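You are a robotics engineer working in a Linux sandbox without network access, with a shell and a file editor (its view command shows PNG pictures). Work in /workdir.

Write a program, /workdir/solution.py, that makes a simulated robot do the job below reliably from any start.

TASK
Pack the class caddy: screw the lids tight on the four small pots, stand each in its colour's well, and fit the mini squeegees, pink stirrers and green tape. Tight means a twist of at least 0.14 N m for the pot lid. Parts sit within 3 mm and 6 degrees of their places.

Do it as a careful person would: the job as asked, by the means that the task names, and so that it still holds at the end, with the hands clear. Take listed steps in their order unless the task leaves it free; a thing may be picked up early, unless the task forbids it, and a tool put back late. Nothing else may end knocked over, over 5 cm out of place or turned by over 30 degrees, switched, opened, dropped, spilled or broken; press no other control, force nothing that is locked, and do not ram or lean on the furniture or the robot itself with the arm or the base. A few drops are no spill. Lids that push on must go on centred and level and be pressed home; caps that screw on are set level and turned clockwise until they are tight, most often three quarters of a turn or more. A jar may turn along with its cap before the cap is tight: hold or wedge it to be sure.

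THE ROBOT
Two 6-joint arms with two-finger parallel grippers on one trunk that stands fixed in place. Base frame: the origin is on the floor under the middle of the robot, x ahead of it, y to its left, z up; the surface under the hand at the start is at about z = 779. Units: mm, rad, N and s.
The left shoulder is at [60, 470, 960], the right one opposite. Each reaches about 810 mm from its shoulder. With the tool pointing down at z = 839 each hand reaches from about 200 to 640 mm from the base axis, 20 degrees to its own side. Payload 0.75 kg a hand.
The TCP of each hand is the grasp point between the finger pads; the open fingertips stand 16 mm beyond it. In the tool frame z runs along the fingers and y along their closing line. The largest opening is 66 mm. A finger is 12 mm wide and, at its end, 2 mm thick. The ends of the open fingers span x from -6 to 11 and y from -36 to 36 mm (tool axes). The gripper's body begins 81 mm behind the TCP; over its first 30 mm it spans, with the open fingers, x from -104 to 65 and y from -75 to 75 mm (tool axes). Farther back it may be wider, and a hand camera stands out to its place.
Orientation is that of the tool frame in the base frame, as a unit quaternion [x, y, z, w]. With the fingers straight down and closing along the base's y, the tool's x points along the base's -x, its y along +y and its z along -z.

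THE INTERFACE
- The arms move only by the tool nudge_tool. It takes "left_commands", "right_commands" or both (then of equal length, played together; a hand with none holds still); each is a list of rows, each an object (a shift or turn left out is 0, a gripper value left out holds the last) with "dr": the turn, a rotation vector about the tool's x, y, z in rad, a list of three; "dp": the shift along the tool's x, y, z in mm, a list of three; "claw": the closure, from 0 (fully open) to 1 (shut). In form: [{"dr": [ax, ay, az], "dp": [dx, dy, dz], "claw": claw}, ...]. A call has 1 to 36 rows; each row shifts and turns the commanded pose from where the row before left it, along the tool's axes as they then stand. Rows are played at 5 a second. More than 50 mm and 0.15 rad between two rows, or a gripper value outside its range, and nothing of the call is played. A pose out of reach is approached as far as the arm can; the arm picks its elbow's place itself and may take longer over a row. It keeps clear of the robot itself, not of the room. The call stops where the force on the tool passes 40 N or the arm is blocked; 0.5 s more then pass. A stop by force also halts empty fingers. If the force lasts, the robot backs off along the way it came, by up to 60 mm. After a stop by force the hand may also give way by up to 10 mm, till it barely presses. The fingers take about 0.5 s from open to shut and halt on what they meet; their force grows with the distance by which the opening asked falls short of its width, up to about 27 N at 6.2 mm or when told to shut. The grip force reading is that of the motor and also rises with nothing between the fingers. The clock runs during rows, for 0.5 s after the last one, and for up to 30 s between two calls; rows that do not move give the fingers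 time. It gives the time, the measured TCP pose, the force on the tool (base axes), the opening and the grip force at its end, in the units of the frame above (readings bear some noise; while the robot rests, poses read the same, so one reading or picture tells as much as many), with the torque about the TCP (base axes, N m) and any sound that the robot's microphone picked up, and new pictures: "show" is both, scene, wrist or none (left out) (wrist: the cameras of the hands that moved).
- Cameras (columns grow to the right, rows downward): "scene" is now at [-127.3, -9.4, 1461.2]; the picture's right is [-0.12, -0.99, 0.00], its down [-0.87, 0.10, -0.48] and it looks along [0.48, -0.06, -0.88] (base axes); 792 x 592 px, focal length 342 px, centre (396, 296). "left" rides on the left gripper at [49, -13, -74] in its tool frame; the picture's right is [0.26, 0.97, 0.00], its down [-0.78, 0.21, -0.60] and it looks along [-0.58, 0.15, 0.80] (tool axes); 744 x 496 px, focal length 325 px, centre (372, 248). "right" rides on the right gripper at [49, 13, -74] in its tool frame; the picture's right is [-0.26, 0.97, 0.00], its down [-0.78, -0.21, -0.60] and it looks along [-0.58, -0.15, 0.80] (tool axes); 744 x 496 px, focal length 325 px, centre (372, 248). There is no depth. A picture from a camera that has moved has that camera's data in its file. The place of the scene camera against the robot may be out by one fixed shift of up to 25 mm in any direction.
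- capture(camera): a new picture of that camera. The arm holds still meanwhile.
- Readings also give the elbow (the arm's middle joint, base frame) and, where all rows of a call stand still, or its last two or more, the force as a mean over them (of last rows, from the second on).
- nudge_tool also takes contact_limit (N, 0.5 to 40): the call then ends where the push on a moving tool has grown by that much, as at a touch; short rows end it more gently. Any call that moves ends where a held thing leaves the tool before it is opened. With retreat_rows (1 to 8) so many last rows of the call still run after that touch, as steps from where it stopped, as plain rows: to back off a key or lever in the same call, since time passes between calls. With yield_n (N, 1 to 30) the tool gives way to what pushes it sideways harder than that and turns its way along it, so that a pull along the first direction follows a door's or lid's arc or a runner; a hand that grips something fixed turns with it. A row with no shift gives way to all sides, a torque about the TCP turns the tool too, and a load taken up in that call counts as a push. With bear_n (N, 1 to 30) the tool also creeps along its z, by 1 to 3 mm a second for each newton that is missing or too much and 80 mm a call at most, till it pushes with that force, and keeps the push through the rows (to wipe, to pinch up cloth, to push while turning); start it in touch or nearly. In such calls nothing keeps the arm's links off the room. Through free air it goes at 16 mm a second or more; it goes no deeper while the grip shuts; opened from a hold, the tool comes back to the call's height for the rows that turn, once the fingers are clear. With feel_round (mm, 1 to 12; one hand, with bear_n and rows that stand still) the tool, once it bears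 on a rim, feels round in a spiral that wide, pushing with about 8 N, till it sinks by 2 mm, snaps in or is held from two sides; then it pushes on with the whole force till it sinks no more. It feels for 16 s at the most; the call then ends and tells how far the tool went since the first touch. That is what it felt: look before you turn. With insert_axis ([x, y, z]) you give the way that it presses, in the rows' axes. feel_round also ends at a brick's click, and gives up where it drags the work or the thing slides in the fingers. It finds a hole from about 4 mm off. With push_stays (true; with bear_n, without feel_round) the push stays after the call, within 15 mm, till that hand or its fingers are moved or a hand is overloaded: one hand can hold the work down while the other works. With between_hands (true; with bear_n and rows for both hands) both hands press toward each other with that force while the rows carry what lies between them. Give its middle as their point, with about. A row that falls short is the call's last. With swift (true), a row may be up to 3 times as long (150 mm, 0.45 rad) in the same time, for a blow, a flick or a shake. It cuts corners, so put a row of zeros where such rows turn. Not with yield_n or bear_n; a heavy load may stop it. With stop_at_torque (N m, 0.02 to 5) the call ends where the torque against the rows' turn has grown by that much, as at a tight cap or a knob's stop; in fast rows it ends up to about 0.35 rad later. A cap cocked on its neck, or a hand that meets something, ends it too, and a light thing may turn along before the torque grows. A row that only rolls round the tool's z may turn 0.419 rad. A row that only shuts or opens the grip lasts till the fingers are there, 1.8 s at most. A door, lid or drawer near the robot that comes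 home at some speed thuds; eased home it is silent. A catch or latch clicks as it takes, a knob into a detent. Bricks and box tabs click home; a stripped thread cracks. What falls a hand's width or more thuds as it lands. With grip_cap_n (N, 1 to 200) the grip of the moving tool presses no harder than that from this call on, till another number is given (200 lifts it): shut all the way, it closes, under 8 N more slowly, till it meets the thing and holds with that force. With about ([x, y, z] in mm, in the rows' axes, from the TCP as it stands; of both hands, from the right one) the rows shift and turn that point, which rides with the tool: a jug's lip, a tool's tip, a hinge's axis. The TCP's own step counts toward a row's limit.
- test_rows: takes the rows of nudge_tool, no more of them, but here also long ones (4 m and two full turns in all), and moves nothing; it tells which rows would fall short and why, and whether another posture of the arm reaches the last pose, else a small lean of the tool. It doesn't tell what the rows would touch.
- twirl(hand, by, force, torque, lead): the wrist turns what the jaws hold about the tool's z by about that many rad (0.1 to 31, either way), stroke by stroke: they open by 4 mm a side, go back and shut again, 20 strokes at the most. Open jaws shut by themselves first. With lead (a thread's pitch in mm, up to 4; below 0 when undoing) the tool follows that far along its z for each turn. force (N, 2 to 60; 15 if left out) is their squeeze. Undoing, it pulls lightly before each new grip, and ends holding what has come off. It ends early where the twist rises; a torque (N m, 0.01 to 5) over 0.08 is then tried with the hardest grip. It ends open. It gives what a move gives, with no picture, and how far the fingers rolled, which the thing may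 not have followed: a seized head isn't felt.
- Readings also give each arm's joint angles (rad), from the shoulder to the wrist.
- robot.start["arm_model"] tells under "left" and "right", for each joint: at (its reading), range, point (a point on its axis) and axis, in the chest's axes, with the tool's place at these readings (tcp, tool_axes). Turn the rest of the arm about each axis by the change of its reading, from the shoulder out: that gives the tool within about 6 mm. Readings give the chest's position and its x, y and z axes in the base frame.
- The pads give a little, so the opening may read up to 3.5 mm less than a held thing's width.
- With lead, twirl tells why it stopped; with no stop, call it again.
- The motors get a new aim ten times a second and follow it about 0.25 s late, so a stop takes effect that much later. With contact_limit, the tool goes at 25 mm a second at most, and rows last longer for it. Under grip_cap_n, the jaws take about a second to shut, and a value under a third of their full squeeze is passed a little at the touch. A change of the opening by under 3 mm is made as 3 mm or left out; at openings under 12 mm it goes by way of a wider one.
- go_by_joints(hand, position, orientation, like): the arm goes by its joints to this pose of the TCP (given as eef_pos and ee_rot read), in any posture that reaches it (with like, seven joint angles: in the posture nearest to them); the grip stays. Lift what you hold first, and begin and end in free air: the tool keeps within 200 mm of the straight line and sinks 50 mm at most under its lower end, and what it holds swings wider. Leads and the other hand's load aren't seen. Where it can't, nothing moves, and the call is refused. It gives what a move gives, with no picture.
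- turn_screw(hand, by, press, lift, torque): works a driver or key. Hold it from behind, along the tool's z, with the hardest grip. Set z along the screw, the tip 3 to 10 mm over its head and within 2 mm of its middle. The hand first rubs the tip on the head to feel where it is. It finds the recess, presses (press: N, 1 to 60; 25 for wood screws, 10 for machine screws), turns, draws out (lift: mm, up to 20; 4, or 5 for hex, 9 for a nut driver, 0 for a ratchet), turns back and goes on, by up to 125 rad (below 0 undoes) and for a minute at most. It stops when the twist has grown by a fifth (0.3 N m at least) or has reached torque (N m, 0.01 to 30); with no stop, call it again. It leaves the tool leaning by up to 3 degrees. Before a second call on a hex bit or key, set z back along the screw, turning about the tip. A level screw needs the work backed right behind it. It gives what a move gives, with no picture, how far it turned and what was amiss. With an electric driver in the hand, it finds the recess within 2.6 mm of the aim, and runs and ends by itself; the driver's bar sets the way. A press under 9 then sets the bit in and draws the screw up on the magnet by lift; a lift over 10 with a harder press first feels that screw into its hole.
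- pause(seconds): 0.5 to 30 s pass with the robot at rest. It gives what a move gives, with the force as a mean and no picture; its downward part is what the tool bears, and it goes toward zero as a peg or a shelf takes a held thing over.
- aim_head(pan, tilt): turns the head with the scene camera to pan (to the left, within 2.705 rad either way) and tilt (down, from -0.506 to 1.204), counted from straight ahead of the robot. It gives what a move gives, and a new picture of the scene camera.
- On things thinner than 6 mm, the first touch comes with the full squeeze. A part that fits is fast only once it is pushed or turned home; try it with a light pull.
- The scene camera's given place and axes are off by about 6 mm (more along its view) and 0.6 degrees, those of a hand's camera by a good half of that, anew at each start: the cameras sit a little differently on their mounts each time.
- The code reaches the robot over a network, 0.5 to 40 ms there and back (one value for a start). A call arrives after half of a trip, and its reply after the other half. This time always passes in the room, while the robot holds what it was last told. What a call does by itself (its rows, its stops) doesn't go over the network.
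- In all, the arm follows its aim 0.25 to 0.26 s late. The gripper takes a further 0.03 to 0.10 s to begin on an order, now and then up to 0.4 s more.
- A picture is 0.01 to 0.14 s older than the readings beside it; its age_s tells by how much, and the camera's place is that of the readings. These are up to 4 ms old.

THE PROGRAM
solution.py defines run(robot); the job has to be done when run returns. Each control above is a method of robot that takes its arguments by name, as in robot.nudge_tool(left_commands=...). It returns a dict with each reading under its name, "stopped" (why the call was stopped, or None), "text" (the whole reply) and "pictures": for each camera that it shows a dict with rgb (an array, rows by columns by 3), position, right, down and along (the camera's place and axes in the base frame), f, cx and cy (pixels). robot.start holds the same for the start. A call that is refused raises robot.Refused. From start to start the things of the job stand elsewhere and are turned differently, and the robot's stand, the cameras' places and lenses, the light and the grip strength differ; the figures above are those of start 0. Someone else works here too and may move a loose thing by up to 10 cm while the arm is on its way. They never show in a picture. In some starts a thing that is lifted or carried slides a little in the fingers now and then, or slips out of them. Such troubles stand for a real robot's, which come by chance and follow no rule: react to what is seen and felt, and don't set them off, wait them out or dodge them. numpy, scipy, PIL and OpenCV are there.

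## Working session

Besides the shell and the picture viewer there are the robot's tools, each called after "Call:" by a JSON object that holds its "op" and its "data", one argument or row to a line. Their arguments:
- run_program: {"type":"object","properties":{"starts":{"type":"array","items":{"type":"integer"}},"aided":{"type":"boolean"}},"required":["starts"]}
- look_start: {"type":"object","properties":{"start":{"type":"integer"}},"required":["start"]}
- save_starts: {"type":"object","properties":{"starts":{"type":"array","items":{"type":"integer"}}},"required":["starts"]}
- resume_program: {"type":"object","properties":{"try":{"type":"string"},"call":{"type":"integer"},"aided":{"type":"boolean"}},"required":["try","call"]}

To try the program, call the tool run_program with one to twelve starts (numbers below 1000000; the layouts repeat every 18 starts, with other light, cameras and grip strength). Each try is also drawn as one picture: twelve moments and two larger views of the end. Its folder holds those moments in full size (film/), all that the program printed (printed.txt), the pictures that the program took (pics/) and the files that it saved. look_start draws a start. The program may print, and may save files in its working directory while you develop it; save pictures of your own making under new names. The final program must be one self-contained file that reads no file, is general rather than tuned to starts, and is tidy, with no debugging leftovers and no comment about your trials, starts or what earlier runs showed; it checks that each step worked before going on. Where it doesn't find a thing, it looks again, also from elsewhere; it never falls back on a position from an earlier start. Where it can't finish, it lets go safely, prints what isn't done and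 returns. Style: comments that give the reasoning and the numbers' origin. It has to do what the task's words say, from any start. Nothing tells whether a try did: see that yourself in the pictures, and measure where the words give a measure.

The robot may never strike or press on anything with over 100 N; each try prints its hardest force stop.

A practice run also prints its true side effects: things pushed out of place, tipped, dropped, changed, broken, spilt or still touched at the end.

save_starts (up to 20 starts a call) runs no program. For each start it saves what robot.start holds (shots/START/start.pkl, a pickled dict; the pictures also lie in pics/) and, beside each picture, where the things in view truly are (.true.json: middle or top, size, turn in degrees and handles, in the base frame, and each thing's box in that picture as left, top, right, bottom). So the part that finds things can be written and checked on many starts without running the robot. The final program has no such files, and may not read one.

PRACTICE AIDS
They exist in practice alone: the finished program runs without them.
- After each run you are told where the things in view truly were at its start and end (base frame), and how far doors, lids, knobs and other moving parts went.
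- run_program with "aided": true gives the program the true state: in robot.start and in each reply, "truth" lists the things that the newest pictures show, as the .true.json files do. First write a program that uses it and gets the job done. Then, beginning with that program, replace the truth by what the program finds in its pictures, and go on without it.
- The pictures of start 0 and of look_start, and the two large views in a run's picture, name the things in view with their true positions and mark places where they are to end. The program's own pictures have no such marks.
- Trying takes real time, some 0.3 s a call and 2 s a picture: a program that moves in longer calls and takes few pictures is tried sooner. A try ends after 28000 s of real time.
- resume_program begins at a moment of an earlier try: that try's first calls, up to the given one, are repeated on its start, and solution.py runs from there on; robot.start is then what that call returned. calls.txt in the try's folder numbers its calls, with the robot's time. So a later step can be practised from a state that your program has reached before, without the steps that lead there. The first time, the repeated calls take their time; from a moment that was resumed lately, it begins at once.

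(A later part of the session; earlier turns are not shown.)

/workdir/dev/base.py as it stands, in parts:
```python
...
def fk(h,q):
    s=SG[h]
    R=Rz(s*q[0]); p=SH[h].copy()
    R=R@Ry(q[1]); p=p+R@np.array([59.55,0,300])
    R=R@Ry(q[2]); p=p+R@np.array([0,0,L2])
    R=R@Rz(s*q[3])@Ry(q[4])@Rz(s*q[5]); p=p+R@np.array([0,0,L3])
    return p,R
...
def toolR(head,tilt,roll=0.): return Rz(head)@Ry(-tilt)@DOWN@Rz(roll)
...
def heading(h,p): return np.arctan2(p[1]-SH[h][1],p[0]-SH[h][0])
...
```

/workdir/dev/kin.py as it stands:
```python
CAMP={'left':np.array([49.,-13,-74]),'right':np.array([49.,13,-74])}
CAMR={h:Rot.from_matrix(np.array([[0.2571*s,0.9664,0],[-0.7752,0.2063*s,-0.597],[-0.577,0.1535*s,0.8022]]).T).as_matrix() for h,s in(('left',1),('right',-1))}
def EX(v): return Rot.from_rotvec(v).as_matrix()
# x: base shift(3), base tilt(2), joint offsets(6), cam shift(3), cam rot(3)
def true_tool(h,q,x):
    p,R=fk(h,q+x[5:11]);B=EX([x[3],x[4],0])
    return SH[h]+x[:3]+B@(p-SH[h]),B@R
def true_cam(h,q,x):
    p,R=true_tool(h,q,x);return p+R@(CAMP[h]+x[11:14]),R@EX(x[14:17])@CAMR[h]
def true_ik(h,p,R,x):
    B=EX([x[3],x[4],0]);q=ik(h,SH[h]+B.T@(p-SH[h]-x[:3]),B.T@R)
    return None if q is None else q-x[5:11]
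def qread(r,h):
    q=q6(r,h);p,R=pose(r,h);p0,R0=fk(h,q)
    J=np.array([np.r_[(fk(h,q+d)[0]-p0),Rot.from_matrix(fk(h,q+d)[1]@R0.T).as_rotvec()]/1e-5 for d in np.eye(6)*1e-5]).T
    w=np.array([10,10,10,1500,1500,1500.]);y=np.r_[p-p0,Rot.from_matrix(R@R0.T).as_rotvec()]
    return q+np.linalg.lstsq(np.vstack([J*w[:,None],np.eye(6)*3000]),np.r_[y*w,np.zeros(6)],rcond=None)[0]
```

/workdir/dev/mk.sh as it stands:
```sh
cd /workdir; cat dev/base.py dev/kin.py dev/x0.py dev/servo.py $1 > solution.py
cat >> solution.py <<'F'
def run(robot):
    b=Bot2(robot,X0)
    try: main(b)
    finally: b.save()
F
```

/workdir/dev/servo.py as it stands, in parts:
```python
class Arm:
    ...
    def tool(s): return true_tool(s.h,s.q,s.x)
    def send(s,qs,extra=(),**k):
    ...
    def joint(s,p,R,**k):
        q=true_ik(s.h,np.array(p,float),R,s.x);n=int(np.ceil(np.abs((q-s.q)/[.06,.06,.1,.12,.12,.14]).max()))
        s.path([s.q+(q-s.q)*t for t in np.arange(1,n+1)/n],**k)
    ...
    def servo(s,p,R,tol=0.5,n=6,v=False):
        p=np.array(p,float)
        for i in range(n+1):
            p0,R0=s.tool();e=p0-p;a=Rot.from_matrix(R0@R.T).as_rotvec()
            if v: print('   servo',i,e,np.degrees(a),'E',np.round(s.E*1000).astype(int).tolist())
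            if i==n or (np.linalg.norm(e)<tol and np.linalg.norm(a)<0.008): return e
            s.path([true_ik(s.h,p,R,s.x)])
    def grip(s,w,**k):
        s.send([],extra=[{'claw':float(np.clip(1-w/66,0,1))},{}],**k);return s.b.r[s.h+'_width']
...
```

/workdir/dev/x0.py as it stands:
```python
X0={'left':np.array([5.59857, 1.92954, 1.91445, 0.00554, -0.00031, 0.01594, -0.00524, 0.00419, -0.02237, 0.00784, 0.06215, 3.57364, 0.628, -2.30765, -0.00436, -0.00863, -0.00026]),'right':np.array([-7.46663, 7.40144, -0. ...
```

Call:
{"op": "run_program", "data": {
  "starts": [0],
  "aided": true
}}

```text
start 0: the program ran to its end; ended at 44 s after 30 calls; force stops 0; side effects: none; picture: runs/009_start0/film.png
truly, at the start (base frame, mm): class caddy middle [438.0, 44.0, 800.0], turned -97.0 degrees; red paste pot middle [280.0, 167.0, 797.0], turned 171.0 degrees; yellow paste pot middle [415.0, 285.0, 797.0], turned -96.0 degrees; white paste pot middle [312.0, 288.0, 797.0], turned -155.0 degrees; blue paste pot middle [489.0, 253.0, 797.0], turned -1.0 degrees; mini squeegee middle [400.0, -193.0, 810.0], turned -100.0 degrees; paddle stirrer middle [390.0, -249.0, 826.0], turned -100.0 degrees; mini squeegee middle [449.0, -202.0, 810.0], turned -100.0 degrees; paddle stirrer middle [439.0, -258.0, 826.0], turned -100.0 degrees; green tape roll middle [266.0, -225.0, 786.0], turned -122.0 degrees; pot lid middle [281.0, 90.0, 785.0], turned -164.0 degrees; pot lid middle [219.0, -5.0, 785.0], turned -126.0 degrees; pot lid middle [235.0, 234.0, 785.0], turned 173.0 degrees; pot lid middle [279.0, -95.0, 785.0], turned -61.0 degrees; drying block middle [421.0, -221.0, 793.0], turned -100.0 degrees; backing sheet middle [672.0, 110.0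, 779.0], its own corners [[522.0, 340.0, 779.0], [522.0, -120.0, 779.0], [822.0, -120.0, 779.0], [822.0, 340.0, 779.0]], 100% lying open
truly, at the end (base frame, mm): class caddy middle [438.0, 44.0, 800.0], turned -97.0 degrees; red paste pot middle [335.0, 155.0, 797.0], turned 157.0 degrees; yellow paste pot middle [415.0, 285.0, 797.0], turned -96.0 degrees; white paste pot middle [312.0, 288.0, 797.0], turned -155.0 degrees; mini squeegee middle [400.0, -193.0, 810.0], turned -100.0 degrees; paddle stirrer middle [390.0, -249.0, 826.0], turned -100.0 degrees; mini squeegee middle [449.0, -202.0, 810.0], turned -100.0 degrees; paddle stirrer middle [439.0, -258.0, 826.0], turned -100.0 degrees; green tape roll middle [266.0, -225.0, 786.0], turned -122.0 degrees; pot lid middle [272.0, 155.0, 785.0], turned 50.0 degrees; pot lid middle [219.0, -5.0, 785.0], turned -126.0 degrees; pot lid middle [235.0, 234.0, 785.0], turned 173.0 degrees; pot lid middle [279.0, -95.0, 785.0], turned -61.0 degrees; drying block middle [421.0, -221.0, 793.0], turned -100.0 degrees; backing sheet middle [672.0, 110.0, 779.0], its own corners [[522.0, 340.0, 779.0], [522.0, -120.0, 779.0], [822.0, -120.0, 779.0], [822.0, 340.0, 779.0]], 100% lying open
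pot lid', 'centre': [276.0, 155.0, 819.0], 'yaw': -52.0, 'tilt': 13}] []
turn t 30.5 p [277.78 159.79 827.05] z [  0.66  -1.9  -57.26] q5 1.26 F [-6.4, 4.7, 12.2] T [-0.01, -0.09, 0.12] w 44.4 27.2 stop None
[{'name': 'red paste pot', 'centre': [296.0, 176.0, 797.0], 'yaw': 162.0, 'tilt': 0}, {'name': 'pot lid', 'centre': [274.0, 157.0, 816.0], 'yaw': -78.0, 'tilt': 24}] []
turn t 31.9 p [279.85 160.64 825.51] z [  0.74  -1.76 -57.27] q5 0.75 F [-3.3, 2.3, 11.9] T [0.35, -0.07, -0.02] w 44.1 27.4 stop None
[{'name': 'red paste pot', 'centre': [308.0, 173.0, 797.0], 'yaw': 159.0, 'tilt': 0}, {'name': 'pot lid', 'centre': [276.0, 159.0, 815.0], 'yaw': -106.0, 'tilt': 29}] []
turn t 33.2 p [279.88 162.98 819.76] z [  0.22  -1.08 -57.29] q5 0.25 F [-2.7, 4.3, 3.1] T [0.04, 0.06, 0.01] w 44.1 26.7 stop None
[{'name': 'pot lid', 'centre': [277.0, 163.0, 810.0], 'yaw': -134.0, 'tilt': 39}] []
turn t 34.6 p [280.97 159.9  807.5 ] z [  0.39  -1.46 -57.28] q5 -0.25 F [-2.4, 0.2, 9.2] T [0.38, 0.22, 0.03] w 44.1 27.0 stop None
[{'name': 'pot lid', 'centre': [279.0, 161.0, 798.0], 'yaw': -163.0, 'tilt': 38}] []
turn t 36.0 p [274.91 154.9  803.96] z [  0.26  -1.8  -57.27] q5 -0.73 F [-2.1, -0.7, 11.5] T [0.38, 0.36, 0.22] w 43.8 27.0 stop None
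[{'name': 'pot lid', 'centre': [274.0, 156.0, 794.0], 'yaw': 166.0, 'tilt': 26}] []
turn t 37.3 p [274.59 155.82 799.73] z [  0.38  -1.47 -57.28] q5 -1.23 F [-5.5, 1.5, 9.8] T [0.12, -0.14, 0.06] w 43.8 25.9 stop None
[{'name': 'pot lid', 'centre': [275.0, 156.0, 791.0], 'yaw': 136.0, 'tilt': 15}] []
turn t 38.7 p [270.23 153.03 797.68] z [  0.33  -1.54 -57.28] q5 -1.72 F [-3.6, -2.6, 15.0] T [0.64, 0.26, 0.15] w 43.8 26.1 stop None
[{'name': 'pot lid', 'centre': [271.0, 152.0, 789.0], 'yaw': 107.0, 'tilt': 9}] []
turn t 40.1 p [279.61 157.6  798.07] z [  1.    -1.95 -57.26] q5 -2.24 F [2.2, -3.3, 10.9] T [0.31, 0.16, 0.12] w 43.5 25.5 stop None
[{'name': 'pot lid', 'centre': [281.0, 156.0, 788.0], 'yaw': 78.0, 'tilt': 6}] []
turn t 41.5 p [272.5  157.76 797.39] z [  0.38  -1.56 -57.28] q5 -2.72 F [-1.4, -3.5, 14.5] T [0.54, 0.13, 0.23] w 43.5 25.7 stop None
[{'name': 'pot lid', 'centre': [273.0, 155.0, 787.0], 'yaw': 50.0, 'tilt': 6}] []
open t 42.6 p [270.27 155.13 797.63] z [  0.47  -1.86 -57.27] q5 -2.74 F [-2.6, -5.3, 12.8] T [0.55, 0.09, 0.08] w 58.8 0.0 stop None
[{'name': 'pot lid', 'centre': [272.0, 155.0, 785.0], 'yaw': 50.0, 'tilt': 0}] []
[{'name': 'pot lid', 'centre': [272.0, 155.0, 785.0], 'yaw': 50.0, 'tilt': 0}]
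```

```bash
cd /workdir && cat $(ls -d runs/* | tail -1)/printed.txt
```

```text
[-0.28  0.35 -0.63]
at lid t 11.9 p [281.97  88.19 797.37] z [  0.1   -0.15 -57.3 ] q5 -0.05 F [-1.9, 2.3, 4.1] T [-0.17, -0.21, -0.03] w 66.0 0.0 stop None
gripped t 13.1 p [282.41  89.12 796.96] z [ -0.03   0.08 -57.3 ] q5 -0.05 F [-2.9, 4.7, 6.2] T [-0.07, -0.35, -0.07] w 44.1 26.8 stop None
[{'name': 'pot lid', 'centre': [281.0, 90.0, 785.0], 'yaw': -164.0, 'tilt': 0}] []
lifted t 14.4 p [282.59  87.34 857.73] z [ -0.12   0.01 -57.3 ] q5 -0.05 F [0.0, 0.3, -7.0] T [-0.21, -0.22, -0.03] w 44.1 27.0 stop None
[{'name': 'pot lid', 'centre': [281.0, 89.0, 846.0], 'yaw': -164.0, 'tilt': 0}]
in hand [ 2.23 -0.51 11.74]
[ 0.26 -0.47 -0.32]
above t 24.2 p [279.14 168.52 838.42] z [  0.09  -0.08 -57.3 ] q5 2.75 F [6.5, -7.1, -4.1] T [0.14, -0.01, -0.05] w 44.1 26.6 stop None
[{'name': 'red paste pot', 'centre': [280.0, 167.0, 797.0], 'yaw': 171.0, 'tilt': 0}, {'name': 'pot lid', 'centre': [279.0, 164.0, 826.0], 'yaw': 2.0, 'tilt': 0}]
bear t 26.4 p [281.89 163.31 832.72] z [  1.18  -1.75 -57.26] q5 2.75 F [-1.0, 0.6, 14.8] T [0.39, 0.14, -0.09] w 44.1 26.3 stop None
[{'name': 'red paste pot', 'centre': [280.0, 166.0, 797.0], 'yaw': 171.0, 'tilt': 0}, {'name': 'pot lid', 'centre': [282.0, 159.0, 821.0], 'yaw': 3.0, 'tilt': 2}] []
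turn t 27.8 p [277.89 157.88 832.36] z [  1.03  -2.57 -57.23] q5 2.26 F [-4.0, 0.9, 10.7] T [-0.11, 0.05, 0.06] w 44.1 26.5 stop None
[{'name': 'red paste pot', 'centre': [280.0, 168.0, 797.0], 'yaw': 169.0, 'tilt': 0}, {'name': 'pot lid', 'centre': [277.0, 153.0, 821.0], 'yaw': -25.0, 'tilt': 3}] []
turn t 29.1 p [278.79 159.44 829.81] z [  0.89  -2.22 -57.25] q5 1.75 F [-3.0, -0.1, 11.7] T [0.21, 0.1, 0.03] w 44.1 27.5 stop None
[{'name': 'red paste pot', 'centre': [288.0, 174.0, 797.0], 'yaw': 164.0, 'tilt': 0}, {'name': 'pot lid', 'centre': [276.0, 155.0, 819.0], 'yaw': -52.0, 'tilt': 13}] []
turn t 30.5 p [277.78 159.79 827.05] z [  0.66  -1.9  -57.26] q5 1.26 F [-6.4, 4.7, 12.2] T [-0.01, -0.09, 0.12] w 44.4 27.2 stop None
[{'name': 'red paste pot', 'centre': [296.0, 176.0, 797.0], 'yaw': 162.0, 'tilt': 0}, {'name': 'pot lid', 'centre': [274.0, 157.0, 816.0], 'yaw': -78.0, 'tilt': 24}] []
turn t 31.9 p [279.85 160.64 825.51] z [  0.74  -1.76 -57.27] q5 0.75 F [-3.3, 2.3, 11.9] T [0.35, -0.07, -0.02] w 44.1 27.4 stop None
[{'name': 'red paste pot', 'centre': [308.0, 173.0, 797.0], 'yaw': 159.0, 'tilt': 0}, {'name': 'pot lid', 'centre': [276.0, 159.0, 815.0], 'yaw': -106.0, 'tilt': 29}] []
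turn t 33.2 p [279.88 162.98 819.76] z [  0.22  -1.08 -57.29] q5 0.25 F [-2.7, 4.3, 3.1] T [0.04, 0.06, 0.01] w 44.1 26.7 stop None
[{'name': 'pot lid', 'centre': [277.0, 163.0, 810.0], 'yaw': -134.0, 'tilt': 39}] []
turn t 34.6 p [280.97 159.9  807.5 ] z [  0.39  -1.46 -57.28] q5 -0.25 F [-2.4, 0.2, 9.2] T [0.38, 0.22, 0.03] w 44.1 27.0 stop None
[{'name': 'pot lid', 'centre': [279.0, 161.0, 798.0], 'yaw': -163.0, 'tilt': 38}] []
turn t 36.0 p [274.91 154.9  803.96] z [  0.26  -1.8  -57.27] q5 -0.73 F [-2.1, -0.7, 11.5] T [0.38, 0.36, 0.22] w 43.8 27.0 stop None
[{'name': 'pot lid', 'centre': [274.0, 156.0, 794.0], 'yaw': 166.0, 'tilt': 26}] []
turn t 37.3 p [274.59 155.82 799.73] z [  0.38  -1.47 -57.28] q5 -1.23 F [-5.5, 1.5, 9.8] T [0.12, -0.14, 0.06] w 43.8 25.9 stop None
[{'name': 'pot lid', 'centre': [275.0, 156.0, 791.0], 'yaw': 136.0, 'tilt': 15}] []
turn t 38.7 p [270.23 153.03 797.68] z [  0.33  -1.54 -57.28] q5 -1.72 F [-3.6, -2.6, 15.0] T [0.64, 0.26, 0.15] w 43.8 26.1 stop None
[{'name': 'pot lid', 'centre': [271.0, 152.0, 789.0], 'yaw': 107.0, 'tilt': 9}] []
turn t 40.1 p [279.61 157.6  798.07] z [  1.    -1.95 -57.26] q5 -2.24 F [2.2, -3.3, 10.9] T [0.31, 0.16, 0.12] w 43.5 25.5 stop None
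[{'name': 'pot lid', 'centre': [281.0, 156.0, 788.0], 'yaw': 78.0, 'tilt': 6}] []
turn t 41.5 p [272.5  157.76 797.39] z [  0.38  -1.56 -57.28] q5 -2.72 F [-1.4, -3.5, 14.5] T [0.54, 0.13, 0.23] w 43.5 25.7 stop None
[{'name': 'pot lid', 'centre': [273.0, 155.0, 787.0], 'yaw': 50.0, 'tilt': 6}] []
open t 42.6 p [270.27 155.13 797.63] z [  0.47  -1.86 -57.27] q5 -2.74 F [-2.6, -5.3, 12.8] T [0.55, 0.09, 0.08] w 58.8 0.0 stop None
[{'name': 'pot lid', 'centre': [272.0, 155.0, 785.0], 'yaw': 50.0, 'tilt': 0}] []
[{'name': 'pot lid', 'centre': [272.0, 155.0, 785.0], 'yaw': 50.0, 'tilt': 0}]
```

```bash
cd /workdir && cat > /tmp/e3.py <<'F'
def jac(h,q):
    p0,R0=fk(h,q)
    return np.array([np.r_[(fk(h,q+d)[0]-p0)/1000,Rot.from_matrix(fk(h,q+d)[1]@R0.T).as_rotvec()]/1e-5 for d in np.eye(6)*1e-5]).T
def main(b):
    L,R=b.arm['left'],b.arm['right']
    R.joint([330,-400,1050],toolR(heading('right',[330,-400]),0))
    L.joint([400,150,900],toolR(heading('left',[400,150]),0))
    q0=L.qc.copy()
    def rep(tag):
        r=b.r;print(tag,np.round((L.qc-q0)*1000,0).astype(int),'q',np.round((L.q-q0)*1000,1),'tau',jac('left',L.q).T@np.r_[r['left_force'],r['left_ft_torque']],np.round(Rot.from_matrix(L.cmd[1]).as_quat(),4).tolist())
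    rep('start')
    q=q0.copy()
    for j,stp,n in((5,2,30),(4,2,30),(3,2,30),(0,.5,30)):
        print('joint',j)
        for k in range(n):
            q=q.copy();q[j]+=stp/1000;L.send([q]);rep('')
F
sh dev/mk.sh /tmp/e3.py
```

```text
(no output)
```

Call:
{"op": "run_program", "data": {
  "starts": [0],
  "aided": true
}}

```text
start 0: the program ran to its end; ended at 96 s after 122 calls; force stops 0; side effects: none; picture: runs/010_start0/film.png
truly, at the start (base frame, mm): class caddy middle [438.0, 44.0, 800.0], turned -97.0 degrees; red paste pot middle [280.0, 167.0, 797.0], turned 171.0 degrees; yellow paste pot middle [415.0, 285.0, 797.0], turned -96.0 degrees; white paste pot middle [312.0, 288.0, 797.0], turned -155.0 degrees; blue paste pot middle [489.0, 253.0, 797.0], turned -1.0 degrees; mini squeegee middle [400.0, -193.0, 810.0], turned -100.0 degrees; paddle stirrer middle [390.0, -249.0, 826.0], turned -100.0 degrees; mini squeegee middle [449.0, -202.0, 810.0], turned -100.0 degrees; paddle stirrer middle [439.0, -258.0, 826.0], turned -100.0 degrees; green tape roll middle [266.0, -225.0, 786.0], turned -122.0 degrees; pot lid middle [281.0, 90.0, 785.0], turned -164.0 degrees; pot lid middle [219.0, -5.0, 785.0], turned -126.0 degrees; pot lid middle [235.0, 234.0, 785.0], turned 173.0 degrees; pot lid middle [279.0, -95.0, 785.0], turned -61.0 degrees; drying block middle [421.0, -221.0, 793.0], turned -100.0 degrees; backing sheet middle [672.0, 110.0, 779.0], its own corners [[522.0, 340.0, 779.0], [522.0, -120.0, 779.0], [822.0, -120.0, 779.0], [822.0, 340.0, 779.0]], 100% lying open
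truly, at the end (base frame, mm): class caddy middle [438.0, 44.0, 800.0], turned -97.0 degrees; red paste pot middle [280.0, 167.0, 797.0], turned 171.0 degrees; yellow paste pot middle [415.0, 285.0, 797.0], turned -96.0 degrees; white paste pot middle [312.0, 288.0, 797.0], turned -155.0 degrees; blue paste pot middle [489.0, 253.0, 797.0], turned -1.0 degrees; mini squeegee middle [400.0, -193.0, 810.0], turned -100.0 degrees; paddle stirrer middle [390.0, -249.0, 826.0], turned -100.0 degrees; mini squeegee middle [449.0, -202.0, 810.0], turned -100.0 degrees; paddle stirrer middle [439.0, -258.0, 826.0], turned -100.0 degrees; green tape roll middle [266.0, -225.0, 786.0], turned -122.0 degrees; pot lid middle [281.0, 90.0, 785.0], turned -164.0 degrees; pot lid middle [219.0, -5.0, 785.0], turned -126.0 degrees; pot lid middle [235.0, 234.0, 785.0], turned 173.0 degrees; pot lid middle [279.0, -95.0, 785.0], turned -61.0 degrees; backing sheet middle [672.0, 110.0, 779.0], its own corners [[522.0, 340.0, 779.0], [522.0, -120.0, 779.0], [822.0, -120.0, 779.0], [822.0, 340.0, 779.0]], 100% lying open; drying block middle [421.0, -221.0, 793.0], turned -100.0 degrees

 [ 6  0  0 60 60 60] q [ 2.5 -0.9 -0.4 61.  56.3 55. ] tau [-0.07 -0.39 -1.5  -0.06 -0.79 -0.01] [0.3519, 0.9345, -0.0297, -0.0437]
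 [ 6  0  0 60 60 60] q [ 4.  -0.6 -0.2 61.1 56.3 54.8] tau [-0.17 -0.43 -0.52 -0.2  -0.04 -0.07] [0.3521, 0.9345, -0.0297, -0.0437]
 [ 7  0  0 60 60 60] q [ 4.1 -0.7 -0.1 61.1 56.4 54.8] tau [-0.4  -0.13 -1.32 -0.24 -0.86 -0.08] [0.3524, 0.9344, -0.0296, -0.0437]
 [ 7  0  0 60 60 60] q [ 4.1 -0.7 -0.1 61.1 56.4 54.8] tau [ 0.06 -0.05 -1.04 -0.05 -0.7  -0.06] [0.3526, 0.9343, -0.0296, -0.0437]
 [ 8  0  0 60 60 60] q [ 4.1 -0.6 -0.  61.6 56.6 54.8] tau [-0.52 -0.16 -1.1  -0.32 -0.68 -0.05] [0.3528, 0.9342, -0.0296, -0.0437]
 [ 8  0  0 60 60 60] q [ 4.2 -0.6 -0.1 61.6 56.5 54.8] tau [-0.46 -0.6  -1.73 -0.24 -0.79 -0.04] [0.3531, 0.9341, -0.0296, -0.0438]
 [ 9  0  0 60 60 60] q [ 5.4 -1.2  1.3 61.5 56.2 55. ] tau [-0.43 -1.01 -2.91 -0.19 -1.55 -0.05] [0.3533, 0.934, -0.0296, -0.0438]
 [ 9  0  0 60 60 60] q [ 5.4 -1.3  1.4 61.6 56.3 55. ] tau [-0.14 -0.2  -1.28 -0.12 -0.83 -0.05] [0.3535, 0.9339, -0.0296, -0.0438]
 [10  0  0 60 60 60] q [ 5.5 -1.2  1.5 61.6 56.3 55. ] tau [-0.45 -0.28 -0.95 -0.26 -0.5  -0.02] [0.3538, 0.9338, -0.0296, -0.0438]
 [10  0  0 60 60 60] q [ 5.5 -1.2  1.5 61.6 56.3 55. ] tau [ 0.15 -0.37 -1.31  0.02 -0.74 -0.05] [0.354, 0.9337, -0.0296, -0.0438]
 [11  0  0 60 60 60] q [ 5.6 -1.2  1.6 61.7 56.4 55. ] tau [-0.07 -0.41 -1.38 -0.11 -0.76 -0.05] [0.3542, 0.9337, -0.0296, -0.0438]
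 [11  0  0 60 60 60] q [ 5.6 -1.2  1.6 61.7 56.4 55. ] tau [-0.05 -0.27 -1.16 -0.08 -0.65 -0.04] [0.3545, 0.9336, -0.0295, -0.0438]
 [12  0  0 60 60 60] q [ 7.6 -1.1  1.3 61.7 56.2 57. ] tau [ 0.14  0.15 -0.37 -0.03 -0.31 -0.04] [0.3547, 0.9335, -0.0295, -0.0438]
 [12  0  0 60 60 60] q [ 7.6 -1.1  1.3 61.7 56.2 57. ] tau [-0.5  -0.25 -0.51 -0.25 -0.22 -0.01] [0.3549, 0.9334, -0.0295, -0.0438]
 [13  0  0 60 60 60] q [ 9.6 -1.1  1.3 61.6 56.1 59.8] tau [-0.36  0.2  -0.16 -0.23 -0.15 -0.02] [0.3552, 0.9333, -0.0295, -0.0438]
 [13  0  0 60 60 60] q [ 9.6 -1.1  1.3 61.6 56.1 59.8] tau [ 0.15 -0.21 -0.7  -0.04 -0.4  -0.05] [0.3554, 0.9332, -0.0295, -0.0438]
 [14  0  0 60 60 60] q [11.2 -1.3  1.5 60.2 57.4 59.9] tau [0.31 0.91 2.02 0.15 0.9  0.04] [0.3556, 0.9331, -0.0295, -0.0438]
 [14  0  0 60 60 60] q [11.2 -1.5  1.5 60.3 57.5 59.9] tau [-0.31  1.07  2.05 -0.09  0.83  0.05] [0.3559, 0.933, -0.0295, -0.0438]
 [15  0  0 60 60 60] q [12.3 -1.6  1.3 59.8 57.4 59.6] tau [-0.73  0.98  1.32 -0.3   0.36  0.02] [0.3561, 0.9329, -0.0295, -0.0439]
```

```bash
cd /workdir && cat $(ls -d runs/* | tail -1)/printed.txt | sed 's/  */ /g' | cut -d'[' -f2-4
```

```text
0 0 0 0 0 0] q [ 2.1 -9.2 -5.7 2.1 7.2 -0.9] tau [ 0.02 -1.54 -1.64 -0.06 -0.33 -0.01] 
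joint 5
0 0 0 0 0 2] q [ 2.2 -9.1 -1.1 2.2 1.9 -0.9] tau [ 0.08 -1.92 -2.1 -0.05 -0.5 -0.06] 
0 0 0 0 0 4] q [ 2.2 -9. -1. 2.2 1.9 -0.9] tau [ 0.29 -0.59 0.71 0.03 0.76 -0.04] 
0 0 0 0 0 6] q [ 2.4 -8.5 -1.1 1.8 2.1 1.9] tau [-0.25 -1.08 -0.12 -0.17 0.51 -0.06] 
0 0 0 0 0 8] q [ 2.3 -8.4 -1.1 1.7 2. 1.9] tau [ 0.05 -0.17 1.71 -0.1 1.35 -0.02] 
 0 0 0 0 0 10] q [ 2.3 -8.2 -1.1 1.7 1.9 1.9] tau [ 0.19 -0.8 0.82 -0.01 0.97 -0.04] 
 0 0 0 0 0 12] q [ 2.1 -6.9 -1.4 1.9 2.1 5.9] tau [-0.14 -0.52 1.05 -0.19 1. -0.05] 
 0 0 0 0 0 14] q [ 2.3 -6.9 -1. 1.9 2.3 6. ] tau [ 0.75 -0.26 1.39 0.16 1.06 -0.06] 
 0 0 0 0 0 16] q [ 2.2 -6.9 -1.1 2.2 2.2 8.9] tau [ 0.49 0.35 2.13 0.07 1.27 -0.02] 
 0 0 0 0 0 18] q [ 2.2 -6.8 -1. 2.2 2.1 8.9] tau [ 0.33 -0.34 1.44 0.05 1.09 -0.01] 
 0 0 0 0 0 20] q [ 1.4 -6.3 -2.1 2.6 2.6 11. ] tau [ 0.09 0.09 1.67 -0.1 1.04 -0.07] 
 0 0 0 0 0 22] q [ 1.5 -6.1 -2.1 2.5 2.5 14.8] tau [ 0.03 0.03 2.02 -0.12 1.35 -0.03] 
 0 0 0 0 0 24] q [ 1.4 -6. -2.1 2.6 2.7 14.7] tau [ 0.24 -0.05 1.72 -0.03 1.19 -0.03] 
 0 0 0 0 0 26] q [ 1.3 -6. -2.1 2.7 2.7 15.9] tau [ 0.11 0.13 2. -0.08 1.28 -0.04] 
 0 0 0 0 0 28] q [ 1.3 -5.9 -2.1 2.7 2.7 18. ] tau [ 0.11 -1.06 0.08 -0.04 0.48 -0.04] 
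 0 0 0 0 0 30] q [ 1.4 -5. -2.5 2.5 2.8 21.6] tau [ 0.15 -0.93 -0.26 -0.01 0.17 -0.06] 
 0 0 0 0 0 32] q [ 1.4 -5. -2.3 2.5 4.1 22.9] tau [0.37 0.69 2.34 0.09 1.24 0. ] 
 0 0 0 0 0 34] q [ 1.3 -4.8 -2.7 2.5 5.4 22.9] tau [-0.07 -0.69 0.7 -0.1 0.81 -0.01] 
 0 0 0 0 0 36] q [ 1.3 -4.8 -2.8 2.4 5.4 22.9] tau [ 0.29 -0.49 0.86 0.03 0.88 -0.01] 
 0 0 0 0 0 38] q [ 0.9 -4.6 -2.8 2.3 5.3 22.8] tau [-0.11 0.16 1.21 -0.16 0.67 -0.05] 
 0 0 0 0 0 40] q [ 1. -4.7 -2.5 2.4 5.7 35.8] tau [ 0.43 0.28 2.1 0.03 1.26 -0.06] 
 0 0 0 0 0 42] q [ 1. -4.7 -2.5 2.4 5.7 35.8] tau [ 0.43 0.41 2. 0.08 1.11 -0.02] 
 0 0 0 0 0 44] q [ 0.9 -4.5 -3.1 2.4 7.1 35.8] tau [ 0.14 0.08 1.58 -0.02 0.95 -0.02] 
 0 0 0 0 0 46] q [ 0.9 -4.5 -3.1 2.4 7.1 35.8] tau [-0.04 0.27 1.69 -0.08 0.95 -0.04] 
 0 0 0 0 0 48] q [ 0.7 -3.8 -4.2 1.7 5.6 45.6] tau [-0.36 -0.95 -1.3 -0.04 -0.35 0.01] 
 0 0 0 0 0 50] q [ 0.7 -4.4 -2.4 1.7 3.7 45.6] tau [-0.4 -0.49 -0.48 -0.02 0.02 0.03] 
 0 0 0 0 0 52] q [ 0.7 -4.3 -2.4 1.7 3.7 45.6] tau [ 0.01 -0.4 -0.35 0.11 0.07 0.01] 
 0 0 0 0 0 54] q [ 0.6 -3.1 -3.1 1.9 7.5 49.5] tau [ 0.57 0.75 3.25 0.11 1.88 -0.05] 
 0 0 0 0 0 56] q [ 0.7 -3.2 -3.2 1.9 7.5 49.5] tau [ 0.53 0.75 2.83 0.02 1.62 -0.09] 
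 0 0 0 0 0 58] q [ 0.7 -2.7 -4.4 1.9 7.9 49.5] tau [ 0.14 0.23 2.36 -0.04 1.48 -0.02] 
 0 0 0 0 0 60] q [ 0.7 -2.6 -4.4 1.9 7.8 49.5] tau [ 0.25 0.21 2.04 -0.04 1.27 -0.05] 
joint 4
 0 0 0 0 2 60] q [ 0.7 -2.6 -4.5 1.9 7.8 49.5] tau [-0.16 0.25 2.23 -0.16 1.42 -0.04] 
 0 0 0 0 4 60] q [ 0.7 -2.6 -4.5 1.9 7.8 49.5] tau [ 0.62 0.06 0.19 0.15 0.02 -0.04] 
 0 0 0 0 6 60] q [ 0.5 -2.6 -4.5 2. 7.5 50. ] tau [ 0.22 -0.96 -1.07 -0. -0.26 -0.03] 
 0 0 0 0 8 60] q [ 0.7 -2.4 -4.4 2.1 7.7 52.8] tau [ 0.29 0.07 0.79 0.01 0.36 -0.04] 
 0 0 0 0 10 60] q [ 0.9 -2.2 -4.4 1.9 7.6 54.4] tau [ 0.33 -0.89 -1.02 0.03 -0.41 -0.05] 
 0 0 0 0 12 60] q [ 0.9 -2.2 -4.2 1.9 7.7 54.4] tau [ 0.24 -0.58 -1. 0.02 -0.56 -0.02] 
 0 0 0 0 14 60] q [ 1. -2.1 -4. 1.6 7.8 54.5] tau [-0.02 -0.89 -2.03 -0.02 -1.2 0.02] 
 0 0 0 0 16 60] q [ 0.9 -2.1 -2.3 1.7 7.7 54.4] tau [-0.12 -1.33 -2.35 -0.1 -1.13 -0.01] 
 0 0 0 0 18 60] q [ 0.7 -2.5 -1.3 1.9 8.8 52.8] tau [ 0.13 -0.86 -1.88 0.01 -1.13 -0.02] 
 0 0 0 0 20 60] q [ 0.5 -2.3 -1. 2.5 26.1 53.1] tau [ 0.06 1.22 3.68 -0.01 1.99 0. ] 
 0 0 0 0 22 60] q [ 0.4 -1.8 -2.1 2.5 26.5 53.1] tau [-0.04 0.59 1.55 -0.05 0.83 0.02] 
 0 0 0 0 24 60] q [ 0.5 -1.9 -2.1 2. 26.3 53.2] tau [0.12 0.16 1.42 0.06 0.89 0.02] 
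 0 0 0 0 26 60] q [ 0.5 -1.5 -2.4 2. 26.4 53.2] tau [ 0.4 -0.13 1.42 0.16 1.05 -0.01] 
 0 0 0 0 28 60] q [ 0.4 -1.4 -2.5 2. 26.3 53.1] tau [ 0.27 -0.19 1.1 0.14 0.85 0.04] 
 0 0 0 0 30 60] q [ 0.3 -1.6 -2.2 2.1 32. 53.1] tau [-0.33 0.45 1.42 -0.21 0.66 -0.03] 
 0 0 0 0 32 60] q [ 0.3 -1.6 -2.7 2.1 33.5 53.1] tau [ 0.55 0.44 1.59 0.16 0.83 -0.03] 
 0 0 0 0 34 60] q [ 0.3 -1.6 -2.7 2.1 33.5 53.1] tau [ 0.26 -0.52 -0.64 0.04 -0.19 -0.02] 
 0 0 0 0 36 60] q [ 0.3 -1.6 -2.6 2.4 36.6 53.1] tau [-0.16 0.54 1.26 -0.09 0.5 0.01] 
 0 0 0 0 38 60] q [ 0.2 -1.5 -2.5 2.4 36.6 53.1] tau [ 0.09 -0.18 -0.2 -0.02 -0.19 0.01] 
 0 0 0 0 40 60] q [ 0.6 -1.5 -0.5 2. 36.5 52.8] tau [-0.33 -1.26 -3.24 -0.07 -1.77 0.04] 
 0 0 0 0 42 60] q [ 0.6 -1.4 -0.4 2. 36.5 52.8] tau [ 0.16 -1.2 -2.74 0.07 -1.46 0.02] 
 0 0 0 0 44 60] q [ 0.6 -1.2 -0.5 2. 40.6 52.8] tau [-0.01 0.06 -0.13 -0.07 -0.34 0. ] 
 0 0 0 0 46 60] q [ 0.7 -1.2 -0.4 2.1 40.7 52.9] tau [ 0.05 -0.18 -0.25 -0.06 -0.25 -0.02] 
 0 0 0 0 48 60] q [ 0.7 -1.1 -0.4 2.1 40.6 52.9] tau [-0.23 -0.92 -2.1 -0.12 -1.21 -0. ] 
 0 0 0 0 50 60] q [ 0.4 -1.6 0.6 2.2 45. 52.8] tau [ 0.3 0.1 0.05 0.04 -0.22 -0.02] 
 0 0 0 0 52 60] q [ 0.4 -1.6 0.6 2.2 45. 52.8] tau [ 0.38 -0.37 0.57 0.1 0.51 0.01] 
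 0 0 0 0 54 60] q [ 0.5 -1.7 0.9 2. 47.2 52.8] tau [ 0.33 -0.25 -0.21 0.06 -0.26 -0.05] 
 0 0 0 0 56 60] q [ 0.4 -1.5 0.6 2.2 49. 52.8] tau [-0.22 -0.25 -0.1 -0.15 -0.14 0.02] 
 0 0 0 0 58 60] q [ 0.3 -1.5 0.9 2. 52.3 52.8] tau [ 0.27 0.14 0.01 0.03 -0.25 -0.02] 
 0 0 0 0 60 60] q [ 0.2 -1.5 1. 2. 52.4 52.8] tau [-0.01 0.27 -0.09 -0.04 -0.37 0.01] 
joint 3
 0 0 0 2 60 60] q [ 0.3 -1.6 1. 2. 52.4 52.8] tau [ 0.47 0.02 -0.27 0.15 -0.39 -0.02] 
 0 0 0 4 60 60] q [ 0.3 -1.6 1. 2. 52.4 52.8] tau [ 0.02 -0.23 -0.33 -0.07 -0.29 -0.02] 
 0 0 0 6 60 60] q [ 0.4 -1.6 1. 2.3 57.2 59.7] tau [-0.22 0.23 0.82 -0.25 0.33 -0.04] 
 0 0 0 8 60 60] q [ 0.1 -2. 1. 9.2 59.4 57.1] tau [ 0.19 0.31 1.67 -0.06 0.91 -0.03] 
 0 0 0 10 60 60] q [ 0.1 -1.5 -0.1 9.2 59.9 57.1] tau [-0.3 0.16 0.16 -0.29 -0.06 -0.06] 
 0 0 0 12 60 60] q [ 0.2 -1.4 -0.2 9.2 59.8 57.2] tau [-0.23 -0.02 1.04 -0.23 0.6 -0.05] 
 0 0 0 14 60 60] q [ 0.2 -1.4 -0.2 9.2 59.8 57.2] tau [-0.01 0.11 0.91 -0.13 0.44 -0.03] 
 0 0 0 16 60 60] q [ 0.3 -1.1 -0.4 16.1 61.5 54.8] tau [ 0.11 0.67 1.37 -0.16 0.51 -0.05] 
 0 0 0 18 60 60] q [ 0.3 -1.2 -0.5 16.1 61.6 54.8] tau [ 0.09 0.69 2.63 -0.11 1.53 -0. ] 
 0 0 0 20 60 60] q [ 0.4 -1.2 -0.6 16.1 61.5 54.8] tau [-0.12 0.56 1.19 -0.21 0.43 -0.02] 
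 0 0 0 22 60 60] q [ 0.3 -1.2 -0.7 23. 61.4 56.6] tau [ 0.26 0.5 1.19 -0.08 0.59 -0.06] 
 0 0 0 24 60 60] q [ 0.3 -1.2 -0.7 23. 61.4 56.6] tau [-0.08 -0.37 0.16 -0.2 0.29 -0.05] 
 0 0 0 26 60 60] q [ 0.2 -1.2 -1. 23.1 62.9 57.9] tau [ 0.36 1. 2.01 -0.05 0.83 -0.03] 
 0 0 0 28 60 60] q [ 0.3 -0.6 -2.2 23.1 63.3 57.9] tau [-0.47 0.66 1.79 -0.39 0.84 -0.06] 
 0 0 0 30 60 60] q [ 0.7 -0.9 -2. 27.7 63.7 59.7] tau [-0.3 -0.25 0.44 -0.24 0.37 0. ] 
 0 0 0 32 60 60] q [ 0.6 -0.9 -1.9 28. 61.9 59.7] tau [ 0.01 -0.53 -0.79 -0.05 -0.2 -0.01] 
 0 0 0 34 60 60] q [ 1. -0.7 -2.1 33.3 64.6 59.8] tau [ 0.19 1.14 3.12 -0.15 1.61 -0.05] 
 0 0 0 36 60 60] q [ 0.7 -0.7 -2.2 35.4 64.4 60.1] tau [ 0.15 0.05 0.08 -0.04 0.21 -0.03] 
 0 0 0 38 60 60] q [ 0.7 -0.7 -2.3 35.3 63.3 60.1] tau [-0.16 -0.56 -1.16 -0.17 -0.38 -0.05] 
 0 0 0 40 60 60] q [ 0.7 -0.6 -2.2 35.3 63.2 60.1] tau [ 0.09 -0.44 -1.21 -0.08 -0.5 -0.04] 
 0 0 0 42 60 60] q [ 2.2 -1. -1.3 35. 62.7 59.9] tau [-0.37 -0.67 -1.24 -0.24 -0.4 -0.05] 
 0 0 0 44 60 60] q [ 2.1 -0.5 -1.8 42.1 64.8 57.8] tau [ 0.12 0.37 1.19 -0.05 0.75 0.01] 
 0 0 0 46 60 60] q [ 2.1 -0.4 -2.1 42.3 63.4 58.3] tau [-0.05 -0.43 -1.05 -0.1 -0.37 -0.04] 
 0 0 0 48 60 60] q [ 2.1 -1. -0.9 42.3 63. 58.3] tau [-0.13 -0.29 -0.63 -0.17 -0.19 -0.04] 
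 0 0 0 50 60 60] q [ 2. -1.3 -0.6 49.2 59.3 60.1] tau [-0.52 -1.03 -1.7 -0.23 -0.57 0.01] 
 0 0 0 52 60 60] q [ 2. -1.1 -0.6 49.2 57.5 60.1] tau [-0.01 -0.1 -0.42 -0.08 -0.25 0.02] 
 0 0 0 54 60 60] q [ 2.4 -0.8 -1. 54.3 59.2 57.9] tau [ 0.15 0.68 1.82 -0.15 0.83 -0.04] 
 0 0 0 56 60 60] q [ 2.4 -0.8 -1. 54.3 59.2 57.9] tau [-0. 0.39 0.44 -0.18 0.05 -0.06] 
 0 0 0 58 60 60] q [ 2.4 -0.8 -1. 54.3 59.2 57.9] tau [ 0.1 0.03 0.23 -0.04 0.06 0.02] 
 0 0 0 60 60 60] q [ 2.1 -1. -0.8 60.4 59. 60.2] tau [ 0.12 -0.06 -0.29 -0.08 -0.29 -0.07] 
joint 0
 0 0 0 60 60 60] q [ 2.1 -1. -0.8 61.2 59. 60.2] tau [-0. -0.01 -0.18 -0.15 -0.25 -0.07] 
 1 0 0 60 60 60] q [ 2. -1. -0.7 61.2 59.1 60.2] tau [-0.02 0.19 0.3 -0.22 0.03 -0.09] 
 1 0 0 60 60 60] q [ 2. -1. -0.7 61.2 59.1 60.2] tau [ 0.07 0.1 0.35 -0.11 0.09 -0.05] 
 2 0 0 60 60 60] q [ 2. -1. -0.7 61.2 59.1 60.2] tau [-0.03 -0.24 0.09 -0.17 0.06 -0.11] 
 2 0 0 60 60 60] q [ 2. -1. -0.7 61.2 59. 62.2] tau [-0.08 0.29 1.29 -0.18 0.65 0. ] 
 3 0 0 60 60 60] q [ 2.1 -1. -0.8 61.2 59. 62.2] tau [-0.25 0.51 1.43 -0.32 0.65 -0.05] 
 3 0 0 60 60 60] q [ 2.1 -0.5 -1.9 61.2 59.5 62.2] tau [ 0.13 0.73 1.22 -0.14 0.42 -0.01] 
 4 0 0 60 60 60] q [ 2.2 -0.4 -2. 61. 59.4 55. ] tau [-0.19 -0.47 -1.21 -0.12 -0.48 -0.01] 
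 4 0 0 60 60 60] q [ 2.3 -0.4 -2.1 61.1 59.3 55. ] tau [ 0.01 -0.52 -0.99 -0.08 -0.31 -0.02] 
 5 0 0 60 60 60] q [ 2.3 -0.9 -0.8 61. 57. 55. ] tau [-0.21 -0.78 -2.22 -0.12 -1.1 -0.02] 
 5 0 0 60 60 60] q [ 2.4 -0.8 -0.7 61. 57. 55. ] tau [ 0.36 -0.7 -1.58 0.08 -0.67 -0.05] 
 6 0 0 60 60 60] q [ 2.5 -0.9 -0.4 61. 56.3 55. ] tau [-0.07 -0.39 -1.5 -0.06 -0.79 -0.01] 
 6 0 0 60 60 60] q [ 4. -0.6 -0.2 61.1 56.3 54.8] tau [-0.17 -0.43 -0.52 -0.2 -0.04 -0.07] 
 7 0 0 60 60 60] q [ 4.1 -0.7 -0.1 61.1 56.4 54.8] tau [-0.4 -0.13 -1.32 -0.24 -0.86 -0.08] 
 7 0 0 60 60 60] q [ 4.1 -0.7 -0.1 61.1 56.4 54.8] tau [ 0.06 -0.05 -1.04 -0.05 -0.7 -0.06] 
 8 0 0 60 60 60] q [ 4.1 -0.6 -0. 61.6 56.6 54.8] tau [-0.52 -0.16 -1.1 -0.32 -0.68 -0.05] 
 8 0 0 60 60 60] q [ 4.2 -0.6 -0.1 61.6 56.5 54.8] tau [-0.46 -0.6 -1.73 -0.24 -0.79 -0.04] 
 9 0 0 60 60 60] q [ 5.4 -1.2 1.3 61.5 56.2 55. ] tau [-0.43 -1.01 -2.91 -0.19 -1.55 -0.05] 
 9 0 0 60 60 60] q [ 5.4 -1.3 1.4 61.6 56.3 55. ] tau [-0.14 -0.2 -1.28 -0.12 -0.83 -0.05] 
10 0 0 60 60 60] q [ 5.5 -1.2 1.5 61.6 56.3 55. ] tau [-0.45 -0.28 -0.95 -0.26 -0.5 -0.02] 
10 0 0 60 60 60] q [ 5.5 -1.2 1.5 61.6 56.3 55. ] tau [ 0.15 -0.37 -1.31 0.02 -0.74 -0.05] 
11 0 0 60 60 60] q [ 5.6 -1.2 1.6 61.7 56.4 55. ] tau [-0.07 -0.41 -1.38 -0.11 -0.76 -0.05] 
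11 0 0 60 60 60] q [ 5.6 -1.2 1.6 61.7 56.4 55. ] tau [-0.05 -0.27 -1.16 -0.08 -0.65 -0.04] 
12 0 0 60 60 60] q [ 7.6 -1.1 1.3 61.7 56.2 57. ] tau [ 0.14 0.15 -0.37 -0.03 -0.31 -0.04] 
12 0 0 60 60 60] q [ 7.6 -1.1 1.3 61.7 56.2 57. ] tau [-0.5 -0.25 -0.51 -0.25 -0.22 -0.01] 
13 0 0 60 60 60] q [ 9.6 -1.1 1.3 61.6 56.1 59.8] tau [-0.36 0.2 -0.16 -0.23 -0.15 -0.02] 
13 0 0 60 60 60] q [ 9.6 -1.1 1.3 61.6 56.1 59.8] tau [ 0.15 -0.21 -0.7 -0.04 -0.4 -0.05] 
14 0 0 60 60 60] q [11.2 -1.3 1.5 60.2 57.4 59.9] tau [0.31 0.91 2.02 0.15 0.9 0.04] 
14 0 0 60 60 60] q [11.2 -1.5 1.5 60.3 57.5 59.9] tau [-0.31 1.07 2.05 -0.09 0.83 0.05] 
15 0 0 60 60 60] q [12.3 -1.6 1.3 59.8 57.4 59.6] tau [-0.73 0.98 1.32 -0.3 0.36 0.02] 
```

```bash
cd /workdir && cat >> dev/kin.py <<'F'
def jac(h,q):
    p0,R0=fk(h,q)
    return np.array([np.r_[(fk(h,q+d)[0]-p0)/1000,Rot.from_matrix(fk(h,q+d)[1]@R0.T).as_rotvec()]/1e-5 for d in np.eye(6)*1e-5]).T
F
cat > /tmp/e4.py <<'F'
def main(b):
    L,R=b.arm['left'],b.arm['right']
    R.joint([330,-400,1050],toolR(heading('right',[330,-400]),0))
    P=np.array([355,190,795.]);Rg=toolR(heading('left',P),0)
    L.grip(0)
    L.joint(P+[0,0,90],Rg);L.servo(P+[0,0,15],Rg,n=3);L.servo(P+[0,0,4],Rg,n=3)
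    q0=L.qc.copy();qm=L.q.copy()
    print(jac('left',L.q))
    def rep(tag):
        r=b.r;p,Rr=L.tool();print(tag,np.round((L.qc-q0)*1000,0).astype(int),'q',np.round((L.q-qm)*1000,0).astype(int),'p',p-P,'F',r['left_force'],'tau',jac('left',L.q).T@np.r_[r['left_force'],r['left_ft_torque']])
    rep('start')
    q=q0.copy()
    for j,stp,n in((1,6,14),(2,6,6),(2,-6,6),(4,6,5),(4,-6,10),(4,6,5),(0,3,5),(0,-3,10),(0,3,5),(3,6,5),(3,-6,10),(3,6,5),(1,-6,16)):
        print('joint',j)
        for k in range(n):
            q=q.copy();q[j]+=stp/1000;L.send([q]);rep('')
F
sh dev/mk.sh /tmp/e4.py
```

```text
(no output)
```

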